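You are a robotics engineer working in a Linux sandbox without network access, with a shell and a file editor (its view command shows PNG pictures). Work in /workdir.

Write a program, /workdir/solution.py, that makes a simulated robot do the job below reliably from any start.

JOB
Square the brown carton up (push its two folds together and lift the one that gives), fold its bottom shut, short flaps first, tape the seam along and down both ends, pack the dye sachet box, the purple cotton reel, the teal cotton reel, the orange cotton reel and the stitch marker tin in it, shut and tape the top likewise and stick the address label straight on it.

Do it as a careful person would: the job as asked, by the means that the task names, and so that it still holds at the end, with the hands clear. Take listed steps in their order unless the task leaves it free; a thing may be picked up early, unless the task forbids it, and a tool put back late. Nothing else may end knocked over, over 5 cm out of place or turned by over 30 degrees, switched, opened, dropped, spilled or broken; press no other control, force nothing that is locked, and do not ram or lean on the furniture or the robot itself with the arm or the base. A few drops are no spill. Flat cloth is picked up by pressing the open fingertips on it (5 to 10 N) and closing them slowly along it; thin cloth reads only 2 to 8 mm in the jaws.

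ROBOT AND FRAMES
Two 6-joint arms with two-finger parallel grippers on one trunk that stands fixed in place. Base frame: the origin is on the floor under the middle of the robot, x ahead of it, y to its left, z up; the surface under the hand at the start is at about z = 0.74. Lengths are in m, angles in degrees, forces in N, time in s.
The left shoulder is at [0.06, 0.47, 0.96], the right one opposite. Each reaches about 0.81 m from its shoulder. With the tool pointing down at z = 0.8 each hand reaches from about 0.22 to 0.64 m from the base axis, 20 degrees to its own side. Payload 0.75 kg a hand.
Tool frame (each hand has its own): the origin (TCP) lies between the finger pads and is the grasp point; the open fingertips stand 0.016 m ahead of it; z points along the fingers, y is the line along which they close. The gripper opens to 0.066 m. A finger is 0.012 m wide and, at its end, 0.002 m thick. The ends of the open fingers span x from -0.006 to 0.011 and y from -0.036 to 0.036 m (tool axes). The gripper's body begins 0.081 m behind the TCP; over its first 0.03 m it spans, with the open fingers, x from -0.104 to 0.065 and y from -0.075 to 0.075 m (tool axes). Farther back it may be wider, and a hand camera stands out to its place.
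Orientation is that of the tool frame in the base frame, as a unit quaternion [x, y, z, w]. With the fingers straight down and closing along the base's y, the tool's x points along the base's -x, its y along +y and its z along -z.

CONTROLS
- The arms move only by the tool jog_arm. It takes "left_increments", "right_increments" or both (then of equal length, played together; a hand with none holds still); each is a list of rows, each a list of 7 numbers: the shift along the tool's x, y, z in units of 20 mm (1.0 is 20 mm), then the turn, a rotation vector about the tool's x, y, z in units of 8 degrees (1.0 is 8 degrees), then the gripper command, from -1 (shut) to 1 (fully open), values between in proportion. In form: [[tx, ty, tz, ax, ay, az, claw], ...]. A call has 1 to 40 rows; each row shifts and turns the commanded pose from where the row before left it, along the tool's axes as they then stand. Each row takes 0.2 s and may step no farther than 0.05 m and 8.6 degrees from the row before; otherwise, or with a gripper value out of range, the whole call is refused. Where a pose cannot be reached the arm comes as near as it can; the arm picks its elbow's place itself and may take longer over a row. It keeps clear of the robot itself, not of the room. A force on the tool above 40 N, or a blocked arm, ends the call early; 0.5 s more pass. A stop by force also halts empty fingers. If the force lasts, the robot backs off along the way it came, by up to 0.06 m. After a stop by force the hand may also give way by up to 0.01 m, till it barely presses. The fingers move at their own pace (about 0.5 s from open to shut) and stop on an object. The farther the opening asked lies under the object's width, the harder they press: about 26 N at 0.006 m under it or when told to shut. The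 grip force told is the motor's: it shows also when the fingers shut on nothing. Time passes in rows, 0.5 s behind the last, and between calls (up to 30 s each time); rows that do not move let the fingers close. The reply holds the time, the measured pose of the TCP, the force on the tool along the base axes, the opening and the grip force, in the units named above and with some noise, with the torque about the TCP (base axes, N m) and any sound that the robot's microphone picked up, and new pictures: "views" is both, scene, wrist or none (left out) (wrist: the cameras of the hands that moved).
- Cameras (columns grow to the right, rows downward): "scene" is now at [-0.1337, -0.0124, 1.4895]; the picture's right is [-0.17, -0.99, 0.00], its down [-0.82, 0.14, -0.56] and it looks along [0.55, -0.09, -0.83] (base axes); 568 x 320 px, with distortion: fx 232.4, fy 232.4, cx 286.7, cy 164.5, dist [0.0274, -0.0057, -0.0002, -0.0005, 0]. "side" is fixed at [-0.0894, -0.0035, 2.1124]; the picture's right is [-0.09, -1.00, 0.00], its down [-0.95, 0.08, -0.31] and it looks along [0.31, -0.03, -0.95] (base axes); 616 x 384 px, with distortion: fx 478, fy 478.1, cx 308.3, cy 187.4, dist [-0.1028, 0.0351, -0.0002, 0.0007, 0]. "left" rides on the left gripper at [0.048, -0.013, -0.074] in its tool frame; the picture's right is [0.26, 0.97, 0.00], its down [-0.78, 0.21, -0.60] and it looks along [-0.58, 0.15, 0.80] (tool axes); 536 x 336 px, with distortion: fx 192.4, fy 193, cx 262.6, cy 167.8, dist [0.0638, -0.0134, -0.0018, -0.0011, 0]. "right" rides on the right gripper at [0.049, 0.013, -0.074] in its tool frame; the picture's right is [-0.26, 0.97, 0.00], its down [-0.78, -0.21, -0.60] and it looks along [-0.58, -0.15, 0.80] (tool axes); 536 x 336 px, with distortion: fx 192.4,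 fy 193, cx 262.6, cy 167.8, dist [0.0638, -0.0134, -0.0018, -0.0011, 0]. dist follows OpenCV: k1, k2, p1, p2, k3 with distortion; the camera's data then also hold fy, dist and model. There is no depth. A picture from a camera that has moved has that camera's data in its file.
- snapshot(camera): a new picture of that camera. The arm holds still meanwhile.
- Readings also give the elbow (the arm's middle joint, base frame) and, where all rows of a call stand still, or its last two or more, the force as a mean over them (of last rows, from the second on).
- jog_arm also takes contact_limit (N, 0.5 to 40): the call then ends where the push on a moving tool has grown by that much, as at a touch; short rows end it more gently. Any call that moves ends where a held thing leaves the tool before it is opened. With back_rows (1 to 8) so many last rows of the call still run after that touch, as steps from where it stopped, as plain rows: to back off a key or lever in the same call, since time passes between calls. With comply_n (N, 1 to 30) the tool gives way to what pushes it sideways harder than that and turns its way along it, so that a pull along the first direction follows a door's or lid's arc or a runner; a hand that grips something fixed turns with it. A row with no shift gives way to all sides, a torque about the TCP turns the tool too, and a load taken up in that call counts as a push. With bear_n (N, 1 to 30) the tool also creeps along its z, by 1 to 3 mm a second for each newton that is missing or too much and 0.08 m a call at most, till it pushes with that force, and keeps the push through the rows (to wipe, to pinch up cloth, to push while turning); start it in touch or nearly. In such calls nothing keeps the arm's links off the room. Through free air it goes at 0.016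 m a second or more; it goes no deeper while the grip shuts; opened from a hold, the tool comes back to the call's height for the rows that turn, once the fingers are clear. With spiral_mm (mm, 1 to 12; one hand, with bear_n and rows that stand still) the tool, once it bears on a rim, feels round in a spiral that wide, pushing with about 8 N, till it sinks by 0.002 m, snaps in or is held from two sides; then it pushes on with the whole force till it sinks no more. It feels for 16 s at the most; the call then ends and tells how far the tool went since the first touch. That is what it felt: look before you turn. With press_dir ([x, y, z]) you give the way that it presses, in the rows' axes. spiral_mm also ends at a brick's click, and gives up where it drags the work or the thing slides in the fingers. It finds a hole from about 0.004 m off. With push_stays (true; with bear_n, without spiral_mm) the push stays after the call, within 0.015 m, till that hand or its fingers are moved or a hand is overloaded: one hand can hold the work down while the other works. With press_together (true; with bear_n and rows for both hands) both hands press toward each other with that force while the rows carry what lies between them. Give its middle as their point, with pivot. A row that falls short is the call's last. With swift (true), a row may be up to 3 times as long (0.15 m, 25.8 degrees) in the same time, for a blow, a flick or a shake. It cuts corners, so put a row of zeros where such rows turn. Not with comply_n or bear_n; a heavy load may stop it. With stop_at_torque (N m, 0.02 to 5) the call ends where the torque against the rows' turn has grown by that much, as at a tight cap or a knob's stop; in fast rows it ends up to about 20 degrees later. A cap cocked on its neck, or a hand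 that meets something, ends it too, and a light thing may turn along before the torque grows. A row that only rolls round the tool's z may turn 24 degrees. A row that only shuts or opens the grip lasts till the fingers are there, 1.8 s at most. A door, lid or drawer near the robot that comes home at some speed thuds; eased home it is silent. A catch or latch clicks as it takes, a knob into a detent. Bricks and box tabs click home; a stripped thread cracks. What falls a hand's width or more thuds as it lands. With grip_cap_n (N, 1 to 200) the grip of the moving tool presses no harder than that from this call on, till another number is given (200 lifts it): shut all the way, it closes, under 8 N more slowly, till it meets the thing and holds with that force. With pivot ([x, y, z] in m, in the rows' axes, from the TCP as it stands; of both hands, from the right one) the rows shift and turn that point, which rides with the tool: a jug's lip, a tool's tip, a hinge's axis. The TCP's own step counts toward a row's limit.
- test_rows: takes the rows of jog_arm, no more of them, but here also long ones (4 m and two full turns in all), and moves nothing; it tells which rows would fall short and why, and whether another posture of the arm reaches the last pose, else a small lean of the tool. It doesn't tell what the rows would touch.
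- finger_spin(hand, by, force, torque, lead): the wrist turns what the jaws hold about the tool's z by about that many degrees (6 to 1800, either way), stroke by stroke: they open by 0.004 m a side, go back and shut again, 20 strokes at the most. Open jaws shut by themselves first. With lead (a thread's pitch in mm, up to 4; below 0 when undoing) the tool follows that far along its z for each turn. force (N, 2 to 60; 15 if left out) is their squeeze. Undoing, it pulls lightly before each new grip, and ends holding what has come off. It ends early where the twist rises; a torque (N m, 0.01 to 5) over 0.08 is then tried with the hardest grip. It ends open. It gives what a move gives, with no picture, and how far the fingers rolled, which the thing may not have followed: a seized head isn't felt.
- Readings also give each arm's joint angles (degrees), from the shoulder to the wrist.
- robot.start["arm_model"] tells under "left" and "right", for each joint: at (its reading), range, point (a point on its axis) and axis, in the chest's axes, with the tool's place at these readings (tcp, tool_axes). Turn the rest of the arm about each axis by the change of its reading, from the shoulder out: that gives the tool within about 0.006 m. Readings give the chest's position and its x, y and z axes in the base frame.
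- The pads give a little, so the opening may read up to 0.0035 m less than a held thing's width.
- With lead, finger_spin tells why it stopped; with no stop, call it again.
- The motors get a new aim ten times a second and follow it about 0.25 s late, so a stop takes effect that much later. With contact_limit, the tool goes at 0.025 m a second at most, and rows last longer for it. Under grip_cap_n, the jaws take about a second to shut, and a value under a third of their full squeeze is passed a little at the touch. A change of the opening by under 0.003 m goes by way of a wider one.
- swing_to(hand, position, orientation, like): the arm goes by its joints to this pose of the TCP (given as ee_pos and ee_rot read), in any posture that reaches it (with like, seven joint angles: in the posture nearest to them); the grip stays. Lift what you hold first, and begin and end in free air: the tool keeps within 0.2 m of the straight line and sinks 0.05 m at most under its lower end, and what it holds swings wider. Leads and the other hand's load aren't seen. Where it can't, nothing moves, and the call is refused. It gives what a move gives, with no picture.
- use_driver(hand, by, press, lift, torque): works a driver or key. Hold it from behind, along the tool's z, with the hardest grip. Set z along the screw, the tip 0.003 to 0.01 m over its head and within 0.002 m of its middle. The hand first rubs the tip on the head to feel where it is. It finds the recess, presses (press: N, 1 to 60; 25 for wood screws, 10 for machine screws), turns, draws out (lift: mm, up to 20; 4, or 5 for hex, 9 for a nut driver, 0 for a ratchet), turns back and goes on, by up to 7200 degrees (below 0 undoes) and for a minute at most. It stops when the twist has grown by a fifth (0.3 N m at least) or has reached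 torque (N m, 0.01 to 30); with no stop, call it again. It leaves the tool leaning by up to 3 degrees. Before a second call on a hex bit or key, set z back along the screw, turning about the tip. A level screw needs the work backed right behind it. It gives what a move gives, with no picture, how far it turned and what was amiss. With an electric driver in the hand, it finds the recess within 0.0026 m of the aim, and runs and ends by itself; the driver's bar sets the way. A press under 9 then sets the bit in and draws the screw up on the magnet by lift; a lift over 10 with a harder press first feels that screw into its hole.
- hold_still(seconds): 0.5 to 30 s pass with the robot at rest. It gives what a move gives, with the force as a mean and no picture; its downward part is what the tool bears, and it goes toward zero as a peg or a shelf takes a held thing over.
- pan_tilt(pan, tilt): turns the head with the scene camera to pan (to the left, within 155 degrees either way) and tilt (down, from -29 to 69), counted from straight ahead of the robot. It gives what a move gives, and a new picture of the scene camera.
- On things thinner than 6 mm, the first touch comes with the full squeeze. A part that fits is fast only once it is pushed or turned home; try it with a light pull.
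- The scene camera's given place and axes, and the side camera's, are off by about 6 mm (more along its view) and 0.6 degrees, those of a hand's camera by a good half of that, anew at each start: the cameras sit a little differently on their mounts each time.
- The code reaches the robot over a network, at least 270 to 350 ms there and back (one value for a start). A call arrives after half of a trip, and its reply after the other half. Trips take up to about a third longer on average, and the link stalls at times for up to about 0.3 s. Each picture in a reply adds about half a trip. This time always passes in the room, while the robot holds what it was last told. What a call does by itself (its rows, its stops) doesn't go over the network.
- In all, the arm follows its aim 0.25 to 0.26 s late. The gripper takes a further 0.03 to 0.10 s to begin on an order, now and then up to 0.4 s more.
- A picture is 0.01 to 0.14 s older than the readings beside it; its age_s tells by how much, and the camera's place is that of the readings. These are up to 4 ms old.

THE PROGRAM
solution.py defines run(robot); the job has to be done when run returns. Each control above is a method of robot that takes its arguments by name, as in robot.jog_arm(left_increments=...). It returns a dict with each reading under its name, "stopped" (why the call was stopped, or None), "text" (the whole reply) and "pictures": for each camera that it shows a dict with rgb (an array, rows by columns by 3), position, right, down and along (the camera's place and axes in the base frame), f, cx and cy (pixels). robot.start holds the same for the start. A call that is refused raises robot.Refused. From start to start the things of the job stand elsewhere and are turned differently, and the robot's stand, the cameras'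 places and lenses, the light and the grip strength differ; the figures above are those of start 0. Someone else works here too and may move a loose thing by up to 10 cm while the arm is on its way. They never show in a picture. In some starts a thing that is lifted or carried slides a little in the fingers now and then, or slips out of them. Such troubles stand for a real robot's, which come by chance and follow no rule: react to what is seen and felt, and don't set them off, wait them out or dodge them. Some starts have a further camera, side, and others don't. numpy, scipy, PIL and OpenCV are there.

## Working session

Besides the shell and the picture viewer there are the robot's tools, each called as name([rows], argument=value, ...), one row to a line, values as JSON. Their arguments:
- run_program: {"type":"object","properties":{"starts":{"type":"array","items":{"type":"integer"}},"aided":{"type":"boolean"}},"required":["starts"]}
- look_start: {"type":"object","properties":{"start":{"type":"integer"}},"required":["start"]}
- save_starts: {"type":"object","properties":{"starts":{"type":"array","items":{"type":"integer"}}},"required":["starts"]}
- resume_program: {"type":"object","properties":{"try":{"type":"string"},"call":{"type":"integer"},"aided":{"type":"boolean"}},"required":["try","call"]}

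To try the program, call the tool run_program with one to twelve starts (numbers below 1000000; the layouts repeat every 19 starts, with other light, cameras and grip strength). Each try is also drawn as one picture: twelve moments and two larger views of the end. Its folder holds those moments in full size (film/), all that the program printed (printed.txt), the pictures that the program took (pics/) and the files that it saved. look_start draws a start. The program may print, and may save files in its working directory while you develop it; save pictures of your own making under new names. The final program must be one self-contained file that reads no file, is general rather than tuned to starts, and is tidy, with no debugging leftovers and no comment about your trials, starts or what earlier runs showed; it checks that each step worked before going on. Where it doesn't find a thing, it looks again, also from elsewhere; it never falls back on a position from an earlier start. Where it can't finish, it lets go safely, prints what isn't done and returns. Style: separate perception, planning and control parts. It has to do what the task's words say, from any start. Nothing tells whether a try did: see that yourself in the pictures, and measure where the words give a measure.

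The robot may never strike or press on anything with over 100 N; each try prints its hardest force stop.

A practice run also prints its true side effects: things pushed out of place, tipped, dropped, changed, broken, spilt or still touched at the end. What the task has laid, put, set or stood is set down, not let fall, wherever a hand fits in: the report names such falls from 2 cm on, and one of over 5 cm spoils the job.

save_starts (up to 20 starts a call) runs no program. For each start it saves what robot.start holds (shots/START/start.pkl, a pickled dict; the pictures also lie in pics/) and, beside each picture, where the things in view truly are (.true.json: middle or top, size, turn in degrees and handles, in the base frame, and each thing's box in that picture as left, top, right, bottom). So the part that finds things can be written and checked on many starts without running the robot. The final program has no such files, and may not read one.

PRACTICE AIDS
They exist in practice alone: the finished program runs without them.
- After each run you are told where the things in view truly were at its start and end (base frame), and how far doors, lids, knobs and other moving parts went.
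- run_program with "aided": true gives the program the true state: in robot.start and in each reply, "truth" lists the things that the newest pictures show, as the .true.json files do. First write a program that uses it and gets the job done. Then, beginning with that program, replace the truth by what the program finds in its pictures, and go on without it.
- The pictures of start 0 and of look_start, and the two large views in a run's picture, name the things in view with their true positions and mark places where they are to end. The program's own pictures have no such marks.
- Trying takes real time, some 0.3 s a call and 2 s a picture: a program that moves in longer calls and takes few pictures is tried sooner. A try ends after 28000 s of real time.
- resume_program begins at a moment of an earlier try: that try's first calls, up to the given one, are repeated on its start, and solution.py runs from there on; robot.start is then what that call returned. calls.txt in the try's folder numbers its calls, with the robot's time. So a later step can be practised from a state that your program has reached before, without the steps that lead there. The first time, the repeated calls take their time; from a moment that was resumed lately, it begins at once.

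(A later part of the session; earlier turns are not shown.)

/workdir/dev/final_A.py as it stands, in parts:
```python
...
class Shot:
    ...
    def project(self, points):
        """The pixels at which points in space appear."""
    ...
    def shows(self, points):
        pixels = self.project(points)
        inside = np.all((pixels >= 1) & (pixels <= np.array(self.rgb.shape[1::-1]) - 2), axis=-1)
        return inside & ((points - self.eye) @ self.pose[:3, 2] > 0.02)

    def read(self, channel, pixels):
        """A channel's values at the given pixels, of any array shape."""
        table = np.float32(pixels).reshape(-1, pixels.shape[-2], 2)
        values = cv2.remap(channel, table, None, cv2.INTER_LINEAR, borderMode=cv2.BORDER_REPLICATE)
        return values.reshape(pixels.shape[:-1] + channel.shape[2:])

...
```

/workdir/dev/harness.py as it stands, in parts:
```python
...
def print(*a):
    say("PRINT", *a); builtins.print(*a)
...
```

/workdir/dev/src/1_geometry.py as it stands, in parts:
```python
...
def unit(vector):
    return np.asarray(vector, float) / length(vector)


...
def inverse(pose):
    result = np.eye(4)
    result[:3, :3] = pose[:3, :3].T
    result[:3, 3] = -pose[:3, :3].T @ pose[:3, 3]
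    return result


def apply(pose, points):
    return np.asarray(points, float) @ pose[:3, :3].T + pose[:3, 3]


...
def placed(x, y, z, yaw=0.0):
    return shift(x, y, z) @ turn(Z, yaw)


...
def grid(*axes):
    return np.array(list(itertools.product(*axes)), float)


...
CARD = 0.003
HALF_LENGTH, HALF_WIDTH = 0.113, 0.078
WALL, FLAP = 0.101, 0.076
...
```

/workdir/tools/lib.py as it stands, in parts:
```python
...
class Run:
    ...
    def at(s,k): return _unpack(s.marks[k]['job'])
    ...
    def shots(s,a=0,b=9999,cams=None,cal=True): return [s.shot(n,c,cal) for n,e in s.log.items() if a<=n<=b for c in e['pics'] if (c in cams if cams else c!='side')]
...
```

View /workdir/view/a.png

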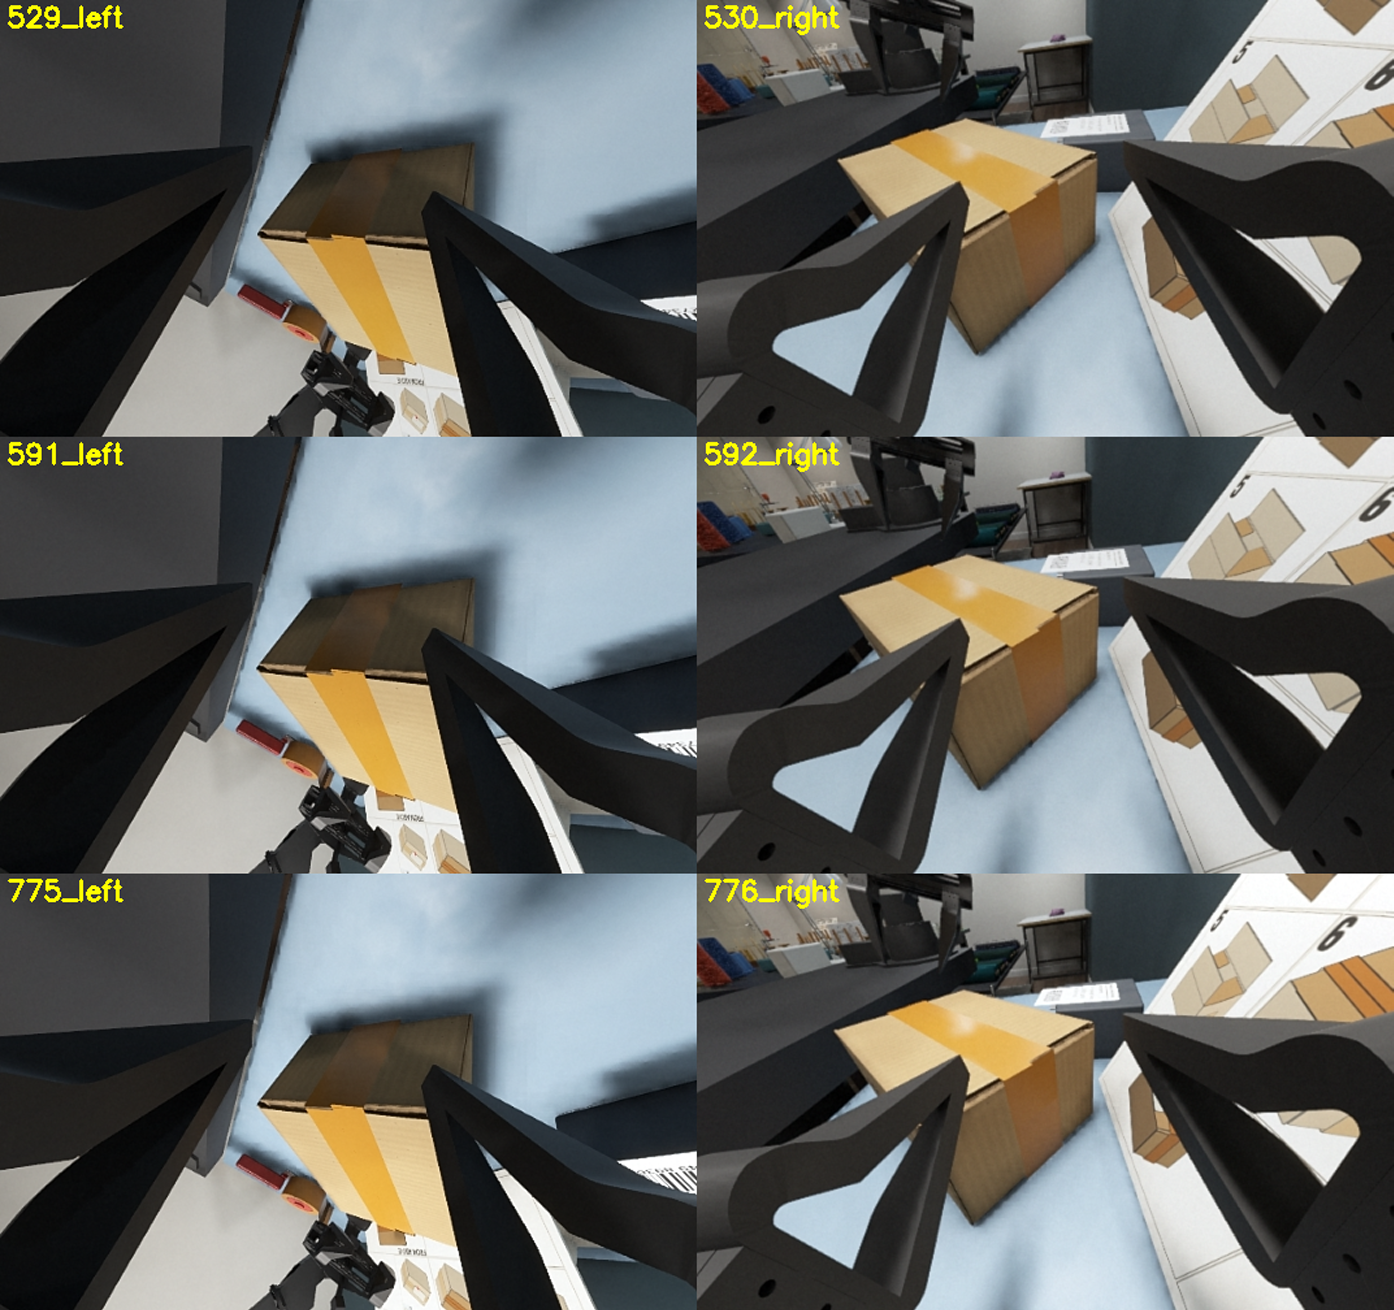

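```bash
cd /workdir; cmp solution.py dev/final_A.py && echo same; grep -n "def taped_shares" -A48 dev/src/2_perception.py; grep -n "def is_taped" -B2 -A50 dev/src/5_job.py; cat tools/evtape.py
```

```text
same
528:def taped_shares(shots, rim):
529-    """How much of the tape's lane is warmer than the card beside it: at the -x end, on the seam and at the +x end."""
530-    across, down = np.linspace(-0.012, 0.012, 5), np.linspace(-0.015, -0.04, 6)
531-    lanes = [(grid((-HALF_LENGTH,), across, down), -X), (grid(np.linspace(-0.1, 0.1, 21), across, (0,)), Z),
532-             (grid((HALF_LENGTH,), across, down), X)]
533-    shares = []
534-    for points, normal in lanes:
535-        taped = np.zeros(len(points), bool)
536-        for shot in shots:
537-            if unit(apply(inverse(rim), shot.eye) - points.mean(axis=0)) @ normal > 0.15:
538-                lane, *beside = (shot.at(shot.warmth, apply(rim, points + aside * Y)) for aside in (0, -0.048, 0.048))
539-                card = np.median(beside, axis=1).max()
540-                taped |= lane > (card if card > 0.1 else 0.17) + 0.04
541-                say("      lane", shot.name, normal, np.percentile(lane, (5, 50, 95)).round(2), np.median(beside, axis=1).round(2))  #DEV
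542-        shares.append(taped.mean())
543-    return np.array(shares)
544-
545-
546-def locate_gun(shots, tcp, grip):
547-    """How the hand at tcp holds the gun, as the TCP's pose in the gun's frame; None if it does not show."""
548-    def varied(values):
549-        return shift(*origin(grip) + values[:3]) @ spin(values[3:]) @ shift(*-origin(grip)) @ grip
550-
551-    spread = np.array([0.004, 0.002, 0.004, 0.7, 5, 0.7])
552-    values, misfits = fit_outline(shots, lambda values: gun_blocks(tcp @ inverse(varied(values))), spread,
553-                                  (20, 12, 6, 3))
554-    close = np.abs(np.concatenate(misfits)) < 2
555-    say("      gun fit", values, [len(m) for m in misfits], close.mean())  #DEV
556-    return varied(values) if close.sum() > max(15, 0.6 * len(close)) else None
557-
558-
559-def locate_label(shots, frame, tilting):
560-    """The label's pose in a frame near which it is expected, in front of card; None if it does not show."""
561-    def build(values):
562-        return [Box(frame @ placed(*values[:4]) @ spin([*values[4:], 0]), np.array([*LABEL_HALF, 1e-4]))]
563-
564-    spread = np.array([0.008, 0.008, tilting / 2000, 8, tilting / 2, tilting])
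565-    values, misfits = fit_outline(shots, build, spread, (24, 12, 6, 3), sign=-1)
566-    close = np.abs(np.concatenate(misfits)) < 2
567-    say("      label fit", values, [len(m) for m in misfits], close.sum())  #DEV
568-    return placed(*values[:2], 0, values[3]) if close.sum() > max(10, 0.6 * len(close)) else None
569-
570-
571-# ---- Calibration ---------------------------------------------------------------------
572-
573-@dataclass
574-class Calibration:
575-    """How the arms' joints and the cameras differ from what the robot tells, and the cameras' colour gains."""
576-    offsets: dict = field(default_factory=lambda: {name: np.zeros(6) for name in SIDES + ("scene",)})
613-        self.observe_carton()
614-
615:    def is_taped(self):
616-        """Whether the pictures show tape all along the seam and down both ends."""
617-        rim = self.carton.rim
618-        ends = {side: apply(rim, (-OUTWARD[side] * HALF_LENGTH, 0, -0.02)) for side in SIDES}
619-        beyond_end = grid((0.23, 0.2, 0.17), (-0.09, -0.13), (0.09, 0.14))
620-        eyes = {side: apply(rim, beyond_end * (-OUTWARD[side], -OUTWARD[side], 1)) for side in SIDES}
621-        shares = taped_shares(self.look_at(ends, eyes), rim)
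622-        say("   tape", shares.round(2))  #DEV
623-        return shares.min() > 0.85
624-
625-    # ---- The label
626-
627-    def make_way_for_label(self):
628-        """Slides the carton to where the label can be taken and laid on it; returns how far askew it is taken."""
629-        for _ in range(3):
630-            place = self.carton.place()
631-            askew, spot = choose_labelling(place, self.places, self.table)
632-            say("   askew", askew, origin(spot)[:2].round(2), spot is place)  #DEV
633-            if spot is place:
634-                break
635-            self.drag(self.carton.rim, spot @ inverse(place), FULL_OPENING)
636-        return askew
637-
638-    def take_label(self):
639-        """Pinches the label's free end and peels it off its feeder, unless that has been done."""
640-        arms = self.arms
641-        if "address label" in self.places:
642-            self.label_askew = self.make_way_for_label()
643-            middle = origin(self.places["address label"]) + (LABEL_HEIGHT - TABLE) * Z
644-            eyes = [middle + (-0.08, 0.02, up) for up in (0.17, 0.22)]
645-            self.travel(right=HOME["right"])
646-            self.travel(left=lookout("left", middle, eyes, self.obstacles(), arms.goal("left").pose))
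647-            self.sight("address label", self.look("left"))
648-            frame = shift(z=LABEL_HEIGHT - TABLE) @ self.places["address label"]
649-            self.approach({"left": label_goals(frame, self.label_askew, LABEL_APPROACH)})
650-            arms.move(GENTLE, left=label_goals(frame, self.label_askew, LABEL_PINCH + LABEL_PEEL))
651-            arms.hands["left"].load = LABEL_LOAD
652-            self.places["label feeder"] = self.places.pop("address label")
653-            self.used.append("address label")
654-
655-    def lay_label(self):
656-        """The left hand lays the label down, and slides its glued finger out while the right one holds the label."""
657-        arms, frame = self.arms, self.carton.rim @ LABEL_ON_RIM
658-        self.take_label()
659-        if arms.hands["left"].load is None:
660-            return
661-        self.approach({"right": smoothing_goals("right", frame, SMOOTH_READY)})
662-        self.approach({"left": label_goals(frame, self.label_askew, LABEL_ARRIVE)})
663-        error = locate_label([self.look("right"), self.look("scene")], held_label(frame, LABEL_ARRIVE[-1]), 5)
664-        if error is None:
665-            arms.hands["left"].load = None
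exec(open('/workdir/tools/lib.py').read())
import re
say=lambda *a:None
across, down = np.linspace(-0.012, 0.012, 5), np.linspace(-0.015, -0.04, 6)
lanes = [(grid((-HALF_LENGTH,), across, down), -X), (grid(np.linspace(-0.1, 0.1, 21), across, (0,)), Z),(grid((HALF_LENGTH,), across, down), X)]
rows=[]
for d in sorted(sum((glob.glob('/workdir/runs/%s_*'%k) for k in sys.argv[1:]),[])):
    try: R=Run(d)
    except Exception: continue
    n=0; car=None
    for l in open(d+'/log.txt').read().split('\n'):
        w=l.split(' ')[0]
        if w.isdigit(): n=int(w)
        if l.startswith('   carton ['): car=[float(x) for x in re.findall(r'-?\d+\.?\d*',l)[:4]]
        if l.startswith('   tape [') and car:
            m=min(m for m,e in R.log.items() if m>=n and 'left' in e['pics']); S=R.shots(m,m+2)
            rim=placed(car[0],car[1],car[2]+WALL/2+CARD/2,car[3])
            old=l[8:]; new=taped_shares(S,rim)
            # false positives: the same test on a lane beside the tape
            rows.append((R.name,m,old,new.round(2)))
            if min(new.min(),min(map(float,re.findall(r'\d+\.?\d*',old))))<0.97: print(*rows[-1])
print(len(rows))
```

```bash
cd /workdir; ls runs | tail -30; cat runs/119_start297/printed.txt; grep -n "force\|stop" runs/119_start306/calls.txt | head -20; cat runs/119_start306/printed.txt
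```

```text
117_start281
117_start282
117_start283
117_start284
117_start285
117_start286
118_start277
118_start280
118_start286
118_start287
118_start288
118_start289
118_start290
118_start291
118_start292
118_start293
118_start294
118_start295
119_start296
119_start297
119_start298
119_start299
119_start300
119_start301
119_start302
119_start303
119_start304
119_start305
119_start306
119_start307
Trying again: the tape does not run along the seam and down both ends.
Trying again: the tape does not run along the seam and down both ends.
Trying again: the tape does not run along the seam and down both ends.
Trying again: the tape does not run along the seam and down both ends.
Trying again: the tape does not run along the seam and down both ends.
Stopped: the tape does not run along the seam and down both ends. Not done: tape the top, take the label, stick the label on, smooth the label, take the hands clear.
The carton is packed, taped and labelled.
```

```bash
cd /workdir; grep -n "class Shot" -A75 dev/src/2_perception.py; grep -n "def tape\b" -B2 -A22 dev/src/5_job.py; grep -n "def lay_tape" -A50 dev/src/5_job.py; grep -n "def persist" -A30 dev/src/5_job.py;  grep -n "def look_at" -A25 dev/src/5_job.py
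```

```text
16:class Shot:
17-    """One picture with its camera. Until calibrated, the camera is where the robot says."""
18-
19-    def __init__(self, name, picture, joints=None):
20-        self.name, self.joints, self.rgb = name, joints, picture["rgb"]
21-        self.pose = aimed(picture["position"], picture["along"], np.array(picture["right"]))
22-        self.mount = self.pose if joints is None else inverse(tool_pose(name, joints)) @ self.pose
23-        self.focal = np.array([picture["f"], picture.get("fy", picture["f"])])
24-        self.centre = np.array([picture["cx"], picture["cy"]])
25-        self.distortion = picture.get("dist", (0.0,) * 5)
26-        self.gains = np.ones(3)
27-
28-    @property
29-    def eye(self):
30-        return origin(self.pose)
31-
32-    def locate(self, offsets, mount_error):
33-        """Moves the camera to where the arm's joint offsets and the error of its mount put it."""
34-        carrier = np.eye(4) if self.joints is None else tool_pose(self.name, self.joints + offsets)
35-        self.pose = carrier @ self.mount @ shift(*mount_error[:3]) @ spin(mount_error[3:])
36-
37-    def project(self, points):
38-        """The pixels at which points in space appear."""
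39-        local = (points - self.eye) @ self.pose[:3, :3]
40-        x, y = np.moveaxis(local[..., :2] / np.maximum(local[..., 2:], 1e-3), -1, 0)
41-        k1, k2, p1, p2, k3 = self.distortion
42-        r2 = np.minimum(x * x + y * y, 3.5)
43-        radial = 1 + r2 * (k1 + r2 * (k2 + r2 * k3))
44-        bent = [x * radial + 2 * p1 * x * y + p2 * (r2 + 2 * x * x),
45-                y * radial + p1 * (r2 + 2 * y * y) + 2 * p2 * x * y]
46-        return np.stack(bent, axis=-1) * self.focal + self.centre
47-
48-    def shows(self, points):
49-        pixels = self.project(points)
50-        inside = np.all((pixels >= 1) & (pixels <= np.array(self.rgb.shape[1::-1]) - 2), axis=-1)
51-        return inside & ((points - self.eye) @ self.pose[:3, 2] > 0.02)
52-
53-    def read(self, channel, pixels):
54-        """A channel's values at the given pixels, of any array shape."""
55-        table = np.float32(pixels).reshape(-1, pixels.shape[-2], 2)
56-        values = cv2.remap(channel, table, None, cv2.INTER_LINEAR, borderMode=cv2.BORDER_REPLICATE)
57-        return values.reshape(pixels.shape[:-1] + channel.shape[2:])
58-
59-    def at(self, channel, points):
60-        """A channel's values at points in space; 0 where they are out of the picture."""
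61-        return self.read(channel, self.project(points)) * self.shows(points)
62-
63-    @cached_property
64-    def untoned(self):
65-        """The smoothed picture, with the camera's flattening of bright colours undone and overexposed ones deepened."""
66-        linear = (np.float32(self.rgb) / 255)**2.2
67-        colours = (linear / (1 - 0.65 * linear))**(1 / 2.2)
68-        colours += 0.8 * ramp(np.float32(self.rgb), 248, 254) * (colours - colours.min(axis=2, keepdims=True))
69-        return cv2.GaussianBlur(colours, (0, 0), 0.7)
70-
71-    def worktop(self):
72-        """The colours seen where the table's top is."""
73-        points = WORKTOP[self.shows(WORKTOP)]
74-        return self.read(self.untoned, self.project(points)) if len(points) else np.zeros((0, 3))
75-
76-    def table_colour(self):
77-        """The colour that the bare table has in this picture; None if too little of it shows."""
78-        colours = self.worktop()
79-        total = colours.sum(axis=1)
80-        pale = (total > 0.7 * np.percentile([0, *total], 80)) & (colours[:, 0] - colours[:, 2] < 0.07 * total)
81-        return np.median(colours[pale], axis=0) if pale.sum() > 20 else None
82-
83-    @cached_property
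84-    def colour(self):
85-        """The picture, balanced and exposed so that the table has its true colour; overexposed white stays white."""
86-        colours = self.worktop() * self.gains / TABLE_COLOUR
87-        exposures = colours.mean(axis=1)
88-        table = (np.ptp(colours, axis=1) < 0.12 * exposures) & (exposures > 0.5)
89-        exposure = np.median(exposures[table]) if table.sum() > 60 else 1.0
90-        colour = np.float32(self.untoned * self.gains / exposure)
91-        overexposed = ramp(np.float32(self.rgb[..., 2:]), 240, 250)
572-        return apply(inverse(rim) @ self.arms.pose("right") @ inverse(self.gun_grip), GUN_ROLLER)
573-
574:    def tape(self):
575-        if min(self.carton.upper[::2]) < FOLDED:
576-            self.fold_long_flaps()
577-        if self.carton.upper != SHUT or not self.is_taped():
578-            self.lay_tape()
579-            if self.carton.upper != SHUT or not self.is_taped():
580-                raise Failure("the tape does not run along the seam and down both ends")
581-
582-    def lay_tape(self):
583-        """Rolls one strip up the far end, along the seam and down the near end; the left hand holds the carton."""
584-        arms, rim = self.arms, self.carton.rim
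585-        self.take_gun()
586-        self.travel(right=roller_goal(rim, self.gun_grip, *TAPE_BESIDE).pose)
587-        hold = seam_hold(rim)
588-        self.travel(left=hold[0].pose)
589-        self.expect(replace(self.carton, upper=SHUT))
590-        arms.move(STEADY, left=hold[1])
591-        arms.move(GENTLE, left=hold[2])
592-        self.roll(rim, TAPE_READY, STEADY)
593-        grip = locate_gun([self.look("left"), self.look("scene")], arms.pose("right"), self.gun_grip)
594-        if grip is not None:
595-            self.gun_grip = grip
596-        for stages in (TAPE_FAR_PRESS, TAPE_FAR_WALL):
582:    def lay_tape(self):
583-        """Rolls one strip up the far end, along the seam and down the near end; the left hand holds the carton."""
584-        arms, rim = self.arms, self.carton.rim
585-        self.take_gun()
586-        self.travel(right=roller_goal(rim, self.gun_grip, *TAPE_BESIDE).pose)
587-        hold = seam_hold(rim)
588-        self.travel(left=hold[0].pose)
589-        self.expect(replace(self.carton, upper=SHUT))
590-        arms.move(STEADY, left=hold[1])
591-        arms.move(GENTLE, left=hold[2])
592-        self.roll(rim, TAPE_READY, STEADY)
593-        grip = locate_gun([self.look("left"), self.look("scene")], arms.pose("right"), self.gun_grip)
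594-        if grip is not None:
595-            self.gun_grip = grip
596-        for stages in (TAPE_FAR_PRESS, TAPE_FAR_WALL):
597-            if self.roll(rim, stages)[0] < HALF_LENGTH - 0.018:
598-                self.roll(rim, TAPE_READY[-1:])
599-                raise Failure("the carton gave way under the tape gun")
600-        roller = self.roll(rim, TAPE_FAR_HALF)
601-        if abs(roller[0]) > 0.03:
602-            raise Failure("the tape gun has caught on the carton")
603-        arms.move(STEADY, left=seam_hold(rim, -0.095)[1])
604-        self.travel(left=side_hold(rim)[0].pose)
605-        arms.move(STEADY, left=side_hold(rim))
606-        self.roll(rim, TAPE_NEAR_HALF)
607-        self.roll(near_wall_rim(rim, roller), TAPE_NEAR_WALL)
608-        self.roll(rim, TAPE_CUT)
609-        self.roll(rim, TAPE_LEAVE, STEADY)
610-        self.travel(right=roller_goal(rim, self.gun_grip, *TAPE_BESIDE).pose)
611-        arms.move(STEADY, left=side_hold(rim)[::-1])
612-        self.put_back("right")
613-        self.observe_carton()
614-
615-    def is_taped(self):
616-        """Whether the pictures show tape all along the seam and down both ends."""
617-        rim = self.carton.rim
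618-        ends = {side: apply(rim, (-OUTWARD[side] * HALF_LENGTH, 0, -0.02)) for side in SIDES}
619-        beyond_end = grid((0.23, 0.2, 0.17), (-0.09, -0.13), (0.09, 0.14))
620-        eyes = {side: apply(rim, beyond_end * (-OUTWARD[side], -OUTWARD[side], 1)) for side in SIDES}
621-        shares = taped_shares(self.look_at(ends, eyes), rim)
622-        say("   tape", shares.round(2))  #DEV
623-        return shares.min() > 0.85
624-
625-    # ---- The label
626-
627-    def make_way_for_label(self):
628-        """Slides the carton to where the label can be taken and laid on it; returns how far askew it is taken."""
629-        for _ in range(3):
630-            place = self.carton.place()
631-            askew, spot = choose_labelling(place, self.places, self.table)
632-            say("   askew", askew, origin(spot)[:2].round(2), spot is place)  #DEV
48:    def persist(self, step, tries=6):
49-        """Makes room and does a step; where that fails, frees the hands, looks at things afresh and tries again.
50-
51-        The last tries go on without first bringing back a fallen gun.
52-        """
53-        for attempt in range(tries):
54-            try:
55-                if attempt:
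56-                    self.let_go()
57-                    self.take_stock()
58-                if attempt < tries - 2:
59-                    self.return_gun()
60-                self.make_room()
61-                return step()
62-            except Failure as failure:
63-                if attempt == tries - 1:
64-                    raise
65-                print(f"Trying again: {failure}.")
66-                say("   @", *(f"{x.name}:{x.lineno}" for x in traceback.extract_tb(failure.__traceback__)[1:4]))  #DEV
67-
68-    # ---- Getting about
69-
70-    def obstacles(self, *without):
71-        if self.stations is None:
72-            return UNSEEN + [BASE_PLATE]
73-        return bulks(self.places, *without) + [BASE_PLATE, *PEDESTALS, self.carton.bulk()]
74-
75-    def travel(self, **poses):
76-        self.arms.travel(self.obstacles() + [LOW_THINGS], **poses)
77-
78-    def approach(self, paths):
226:    def look_at(self, targets, eyes):
227-        """Pictures from the head, and from each free hand of its target from one of its eyes."""
228-        eyes = {side: eyes[side] for side in SIDES if self.arms.hands[side].load is None}
229-        self.arms.grip(rows=1, **{side: FULL_OPENING for side in eyes})
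230-        self.travel(**{side: lookout(side, targets[side], eyes[side], self.obstacles(), self.arms.goal(side).pose)
231-                       for side in eyes})
232-        return [self.look(camera) for camera in (*eyes, "scene")]
233-
234-    # ---- Loose things
235-
236-    def grips(self, side, name):
237-        """Whether the fingers are as far apart as a thing is wide: standing, lying or held aslant."""
238-        return any(abs(self.arms.opening(side) - width + 0.0017) < 0.005 for width in WIDTHS[name])
239-
240-    def take(self, side, name, load, lift):
241-        """Closes a hand that is at its grasp, and lifts the thing through the given poses."""
242-        arms, grasp = self.arms, self.arms.goal(side).pose
243-        arms.grip(**{side: 0.0})
244-        place = self.places.pop(name)
245-        if not self.grips(side, name):
246-            raise Failure(f"the fingers did not close on the {name}")
247-        self.holds[side] = Hold(name, place, lift[::-1] + [grasp])
248-        arms.hands[side].load = load
249-        arms.move(CAREFUL, **{side: lift})
250-
251-    def set_down(self, side, way, opening):
```

```bash
cd /workdir; cat > /tmp/v.py <<'E'
import cv2,glob,numpy as np
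fs=[glob.glob('runs/119_start297/pics/%03d_*.png'%k)+glob.glob('runs/119_start297/pics/%03d_*.jpg'%k) for k in (467,468)]
print(fs)
ims=[cv2.imread(f[0]) for f in fs]
out=np.vstack([cv2.resize(i,None,fx=2,fy=2,interpolation=cv2.INTER_CUBIC) for i in ims])
cv2.imwrite('view/a.png',out)
E
python3 /tmp/v.py; ls runs/119_start297 runs/119_start306; tail -5 runs/119_start306/calls.txt; head -5 runs/119_start306/calls.txt
```

```text
[['runs/119_start297/pics/467_left.png'], ['runs/119_start297/pics/468_right.png']]
runs/119_start297:
calls.txt
film
film.png
pics
printed.txt
solution.py

runs/119_start306:
calls.txt
film
film.png
pics
printed.txt
solution.py
436 1065.4 s snapshot
437 1065.9 s snapshot
438 1066.4 s snapshot
439 1072.4 s jog_arm
440 1075.5 s jog_arm
1 2.2 s swing_to
2 4.9 s swing_to
3 6.0 s jog_arm
4 7.5 s pan_tilt
5 8.1 s snapshot
```

View /workdir/view/a.png

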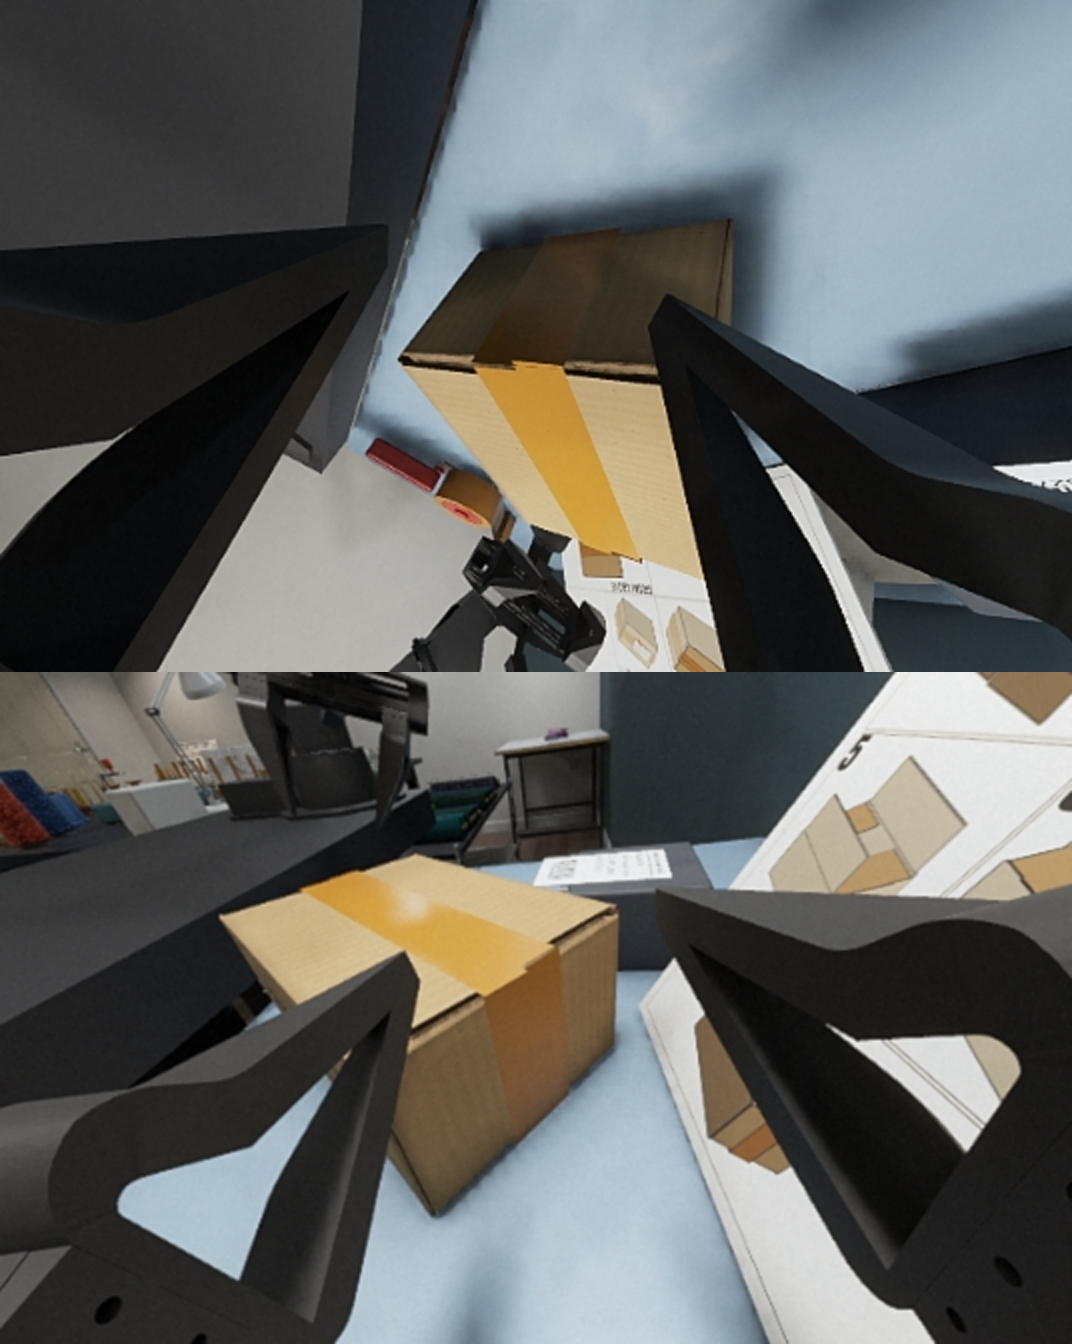

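```bash
cd /workdir; sed -n 91,135p dev/src/2_perception.py; cat > /tmp/v.py <<'E'
import cv2,glob,numpy as np
np.set_printoptions(linewidth=200,suppress=True)
for k in (467,529,591,775):
    im=cv2.GaussianBlur(cv2.imread('runs/119_start297/pics/%03d_left.png'%k),(0,0),0.8)[...,::-1].astype(int)
    print(k)
    for y in (172,164,156,148,140,132):
        xs=np.linspace(215+(172-y)*0.7,315+(172-y)*0.4,11).astype(int)
        print(y,' '.join('%d,%d,%d'%tuple(im[y,x]) for x in xs))
E
python3 /tmp/v.py; cat tools/lib.py
```

```text
        overexposed = ramp(np.float32(self.rgb[..., 2:]), 240, 250)
        return np.maximum(colour, overexposed * colour[..., :1])

    @cached_property
    def light(self):
        return self.colour.mean(axis=2)

    @cached_property
    def warmth(self):
        """About 0.2 on card, 0 on white and grey, and -0.07 on the table."""
        return (self.colour[..., 0] - self.colour[..., 2]) / (3 * self.light + 0.15)

    @cached_property
    def card(self):
        """1 on card and other warm colours, -1 on light or cold ones, 0 on the dark arms, which may hide card."""
        light = ramp(self.warmth, 0.1, 0.05) * ramp(self.light, 0.45, 0.6)
        cold = ramp(self.warmth, -0.02, -0.05) * ramp(self.light, 0.2, 0.3)
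        return ramp(self.warmth, 0.075, 0.13) * ramp(self.light, 0.1, 0.2) - np.maximum(light, cold)

    @cached_property
    def hues(self):
        """For each colour that the things have, how much a pixel is of it, from 0 to 1."""
        red, green, blue = np.moveaxis(self.colour / (3 * self.light[..., None] + 0.15), -1, 0)
        lit = ramp(self.light, 0.35, 0.5)
        hues = {"purple": ramp(np.minimum(red, blue) - green, 0.03, 0.1),
                "teal": ramp(np.minimum(green, blue) - red, 0.1, 0.19) * ramp(self.light, 0.15, 0.25),
                "orange": ramp(red - blue, 0.25, 0.33) * ramp(green - blue, 0.06, 0.12),
                "red": ramp(red - green, 0.15, 0.27) * ramp(np.abs(green - blue), 0.1, 0.06),
                "bright": ramp(self.light, 0.5, 1.0)}
        plain = 1 - np.maximum.reduce([hues[name] for name in ("purple", "teal", "orange", "red")])
        paleness = ramp(self.warmth, -0.055, -0.02)
        hues["white"] = paleness * ramp(self.warmth, 0.15, 0.11) * plain * ramp(self.light, 0.5, 0.75)
        hues["table"] = (1 - paleness) * plain * lit
        return hues


# ---- Finding a shape in views from above ---------------------------------------------

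class Chart:
    """A square grid of cells on a level plane, onto which pictures and shapes are drawn."""

    def __init__(self, centre, half, cell):
        self.centre, self.cell, self.middle = np.array(centre, float), cell, int(round(half / cell))
        steps = np.arange(-self.middle, self.middle + 1) * cell
        self.points = self.centre + np.stack([*np.meshgrid(steps, steps), np.zeros((len(steps),) * 2)], axis=-1)
467
172 59,50,36 55,47,34 52,45,34 49,31,11 48,33,15 50,35,18 55,40,22 56,43,29 50,43,31 51,45,32 53,45,33
164 60,50,36 57,48,35 51,45,33 51,35,15 50,37,21 53,40,24 58,44,28 60,48,34 53,46,33 55,48,35 56,48,35
156 59,50,36 58,51,37 53,46,34 54,40,24 51,39,26 56,44,32 60,47,32 61,50,37 53,46,34 53,47,35 55,48,35
148 51,44,33 53,46,34 52,46,33 59,48,36 57,47,37 58,48,37 63,52,39 59,49,36 52,47,35 54,48,36 55,49,36
140 41,37,28 41,38,29 43,39,30 57,48,38 56,47,36 60,49,37 68,53,38 56,48,35 53,48,36 55,50,36 60,54,40
132 34,32,24 36,33,26 40,37,28 53,44,34 60,48,35 67,52,36 65,51,35 47,43,31 57,50,37 66,58,43 72,62,47
529
172 61,51,37 58,50,37 55,48,36 54,35,14 52,36,18 53,38,20 58,42,24 56,46,32 52,45,33 54,46,34 53,46,34
164 62,52,38 60,51,37 56,49,36 57,40,19 54,40,23 56,43,28 61,46,30 58,48,34 55,48,36 55,47,35 55,48,35
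156 63,54,40 60,52,38 56,50,37 59,43,27 56,43,30 60,47,33 63,48,34 58,49,36 54,48,35 56,49,36 55,48,35
148 54,47,35 56,50,37 56,49,36 63,51,38 60,50,38 61,51,39 65,53,39 59,51,38 55,49,37 55,49,37 56,50,37
140 43,39,30 42,39,29 47,44,33 60,50,39 60,49,38 62,50,38 71,56,39 57,50,37 55,49,37 57,50,38 60,53,40
132 35,32,25 38,35,27 41,37,28 56,46,36 64,51,36 69,53,37 69,53,37 49,44,33 58,50,37 69,60,45 75,65,48
591
172 64,54,38 61,52,39 57,49,35 59,39,15 57,40,20 58,42,24 63,46,26 60,51,37 56,48,36 58,50,36 57,50,36
164 66,57,41 63,55,40 61,53,39 61,43,21 60,45,27 61,47,30 65,50,33 61,52,38 59,52,38 59,53,39 59,51,37
156 68,58,42 64,56,40 61,52,38 64,49,31 63,49,34 64,51,36 69,53,38 61,53,39 59,51,38 59,53,40 59,53,38
148 62,54,39 62,54,40 61,54,39 67,54,40 65,53,40 68,56,42 71,57,42 63,55,40 60,53,39 59,53,39 60,53,40
140 48,44,33 52,47,35 57,51,38 69,57,44 68,55,42 71,57,42 80,62,43 63,55,41 60,54,40 62,55,41 69,61,45
132 40,37,28 44,40,30 49,44,33 62,52,39 73,57,41 76,58,41 77,60,41 56,50,38 68,60,45 76,67,50 80,70,53
775
172 69,58,41 65,55,41 65,54,38 69,47,20 67,48,25 68,50,29 69,51,32 61,53,39 61,54,40 62,55,41 61,54,40
164 73,63,46 68,59,43 68,58,42 71,51,27 70,52,32 71,54,36 70,54,36 64,56,42 62,54,40 64,57,42 64,56,41
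156 74,63,47 68,59,44 69,60,44 75,56,36 72,55,38 74,58,42 74,58,42 65,57,42 63,56,42 64,57,41 65,57,43
148 70,61,46 68,60,45 70,61,44 77,60,43 75,60,45 76,62,46 78,63,47 69,61,46 64,57,43 65,57,43 66,59,45
140 55,49,37 59,53,40 65,57,42 79,64,48 78,63,46 85,67,48 90,69,48 67,59,44 65,59,44 68,60,46 74,66,49
132 47,43,33 50,46,35 55,49,37 74,59,45 86,66,48 88,68,47 86,66,46 65,58,43 77,68,52 83,71,54 86,75,56
# shared by the offline tools: the program's parts, and access to recorded runs
import sys,glob,os,pickle,json,time
for _f in sorted(glob.glob('/workdir/dev/src/[1-5]_*.py')): exec(compile(open(_f).read(),_f,'exec'))
say=print
np.set_printoptions(precision=4,suppress=True,linewidth=200)
def truth_of(s):
    T={}
    for f in glob.glob(f'/workdir/shots/{s}/pics/*.true.json'):
        for t in json.load(open(f))['things']: T[t['name']]=t
    return T
def readpose(r,h):
    p=shift(*r[h+'_ee_pos']); p[:3,:3]=Rotation.from_quat(r[h+'_ee_rot']).as_matrix(); return p
def show(ims,cols=3,scale=1,name='a'):
    h=max(i.shape[0] for i in ims); w=max(i.shape[1] for i in ims)
    ims=[np.pad(i if i.ndim==3 else np.dstack([i]*3),((0,h-i.shape[0]),(0,w-i.shape[1]),(0,0))) for i in ims]
    cols=min(cols,len(ims))
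    while len(ims)%cols: ims.append(ims[0]*0)
    m=np.vstack([np.hstack(ims[i:i+cols]) for i in range(0,len(ims),cols)]).astype(np.uint8)
    cv2.imwrite(f'/workdir/view/{name}.png',cv2.resize(m,None,fx=scale,fy=scale,interpolation=cv2.INTER_AREA if scale<1 else cv2.INTER_CUBIC)[...,::-1])
def draw(shot,boxes,k=1,im=None,col=(0,255,0)):
    if im is None: im=cv2.resize(shot.rgb,None,fx=k,fy=k,interpolation=cv2.INTER_CUBIC)
    i,l,a=edge_points(boxes,0.004); P=place_points(boxes,i,l); P=P[shot.shows(P)]
    for u in (shot.project(P)+0.5)*k: im[int(u[1]),int(u[0])]=col
    return im
def _unpack(o):
    if isinstance(o, dict) and "__c" in o:
        x = object.__new__(globals()[o["__c"]]); x.__dict__.update(_unpack(o["d"])); return x
    if isinstance(o, dict): return {k: _unpack(v) for k, v in o.items()}
    if isinstance(o, (list, tuple, set)): return type(o)(_unpack(v) for v in o)
    return o
class Run:
    def __init__(s,name='-'):
        s.dir=sorted(glob.glob('/workdir/runs/*'))[-1] if name=='-' else name if '/' in name else sorted(glob.glob(f'/workdir/runs/{name}*'))[0]
        d=pickle.load(open(s.dir+'/log.pkl','rb')); s.log={e['n']:e for e in d['log']}; s.marks=d['marks']; s.job=_unpack(d['job']); s.name=s.dir.split('/')[-1]
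        last=next((e['r'] for e in s.log.values() if 'left_ee_pos' in e['r']),{})
        for e in s.log.values(): last=e['r']=dict({k:v for k,v in last.items() if k!='truth'},**e['r'])
    def at(s,k): return _unpack(s.marks[k]['job'])
    def shot(s,n,c=None,cal=True):
        e=s.log[n]; c=c or next(iter(e['pics'])); p=dict(e['pics'][c]); p['rgb']=cv2.imdecode(np.frombuffer(p['rgb'],np.uint8),1)
        x=Shot(c,p,joints_for(c,readpose(e['r'],c)) if c in SIDES else None); x.n=n
        return s.job.calibration.correct(x) if cal and c!='side' else x
    def shots(s,a=0,b=9999,cams=None,cal=True): return [s.shot(n,c,cal) for n,e in s.log.items() if a<=n<=b for c in e['pics'] if (c in cams if cams else c!='side')]
    def truth(s,a=0,b=9999): return {t['name']:t for n,e in s.log.items() if a<=n<=b for t in e['r'].get('truth',[])}
def true_gun(T,G0):
    g=T.get("red tape gun")
    if not g: return None
    d=np.array(g["handles"][0])-g["centre"]
    def res(x):
        G=spin(x)@G0
        return np.r_[(G[:3,:3]@[-0.0934,-0.017,0]-d)*1000,np.degrees(np.arccos(np.clip(G[2,2],-1,1)))-g["tilt"],wrap(heading(G)-g["yaw"])*np.hypot(G[0,0],G[1,0])*0.5]
    G=spin(least_squares(res,np.zeros(3)+0.1).x)@G0; G[:3,3]=g["centre"]; return G
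def hand_at(R,n,h): return tool_pose(h,joints_for(h,readpose(R.log[n]['r'],h))+R.job.calibration.offsets[h])
def recalibrate(R):
    """Calibration from the run's survey pictures with the present code."""
    n=R.marks[1]['n'] if 1 in R.marks else 43; S=R.shots(0,min(n,43),cal=False); C=Calibration(); C.balance(S[:1])
    flat=search_carton([C.correct(S[0])],lying_carton(placed(0.35,-0.1,TABLE,-90)),0.25,range(-40,41,4))
    S=R.shots(0,min(n,43),cal=False); C.balance(S); carton,m=C.solve(S,flat); R.job.calibration=C; return carton,S,m
def grown(box, margin): return replace(box, half=box.half + margin)
```

```bash
cd /workdir; cat > tools/tapedata.py <<'E'
exec(open('/workdir/tools/lib.py').read())
import re
from multiprocessing import Pool
say=lambda *a:None
across, down = np.linspace(-0.012, 0.012, 5), np.linspace(-0.015, -0.04, 6)
lanes = [(grid((-HALF_LENGTH,), across, down), -X), (grid(np.linspace(-0.1, 0.1, 21), across, (0,)), Z),(grid((HALF_LENGTH,), across, down), X)]
def one(d):
    rows=[]
    try: R=Run(d)
    except Exception: return rows
    n=0; car=None
    for l in open(d+'/log.txt').read().split('\n'):
        w=l.split(' ')[0]
        if w.isdigit(): n=int(w)
        if l.startswith('   carton ['): car=[float(x) for x in re.findall(r'-?\d+\.?\d*',l)[:4]]
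        if l.startswith('   tape [') and car:
            m=min(m for m,e in R.log.items() if m>=n and 'left' in e['pics']); S=R.shots(m,m+2)
            rim=placed(car[0],car[1],car[2]+WALL/2+CARD/2,car[3])
            L=[]
            for points,normal in lanes:
                L.append([(s.name,np.array([s.at(s.colour,apply(rim,points+a*Y))if 0 else s.read(s.colour,s.project(apply(rim,points+a*Y)))*s.shows(apply(rim,points+a*Y))[:,None] for a in (0,-0.048,0.048)])) for s in S if unit(apply(inverse(rim), s.eye) - points.mean(axis=0)) @ normal > 0.15])
            rows.append((R.name,m,l[8:],L))
    return rows
ds=sorted(sum((glob.glob('/workdir/runs/%s_*'%k) for k in sys.argv[1:]),[]))
with Pool(6) as p: rows=sum(p.map(one,ds),[])
pickle.dump(rows,open('/tmp/tapedata.pkl','wb')); print(len(rows))
E
nproc; time python3 tools/tapedata.py 110 111 112 113 114 115 116 117 118; grep -n "^HALF_WIDTH\|HALF_LENGTH *[=,]" dev/src/1_geometry.py | head -3; grep -n "flaws" dev/src/*.py
```

```text
2
113
215:HALF_LENGTH, HALF_WIDTH = 0.113, 0.078
dev/src/5_job.py:34:        self.flaws = []
dev/src/5_job.py:322:            self.flaws.append(f"the {name} fell into the carton and could not be set down afresh")
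dev/src/5_job.py:694:            self.flaws.append("the label is not seen to lie straight on the carton")
dev/src/5_job.py:709:    if job.flaws:
dev/src/5_job.py:710:        print(f"All steps are done, but {' and '.join(job.flaws)}.")
real	0m5.341s
user	0m7.855s
sys	0m1.786s
```

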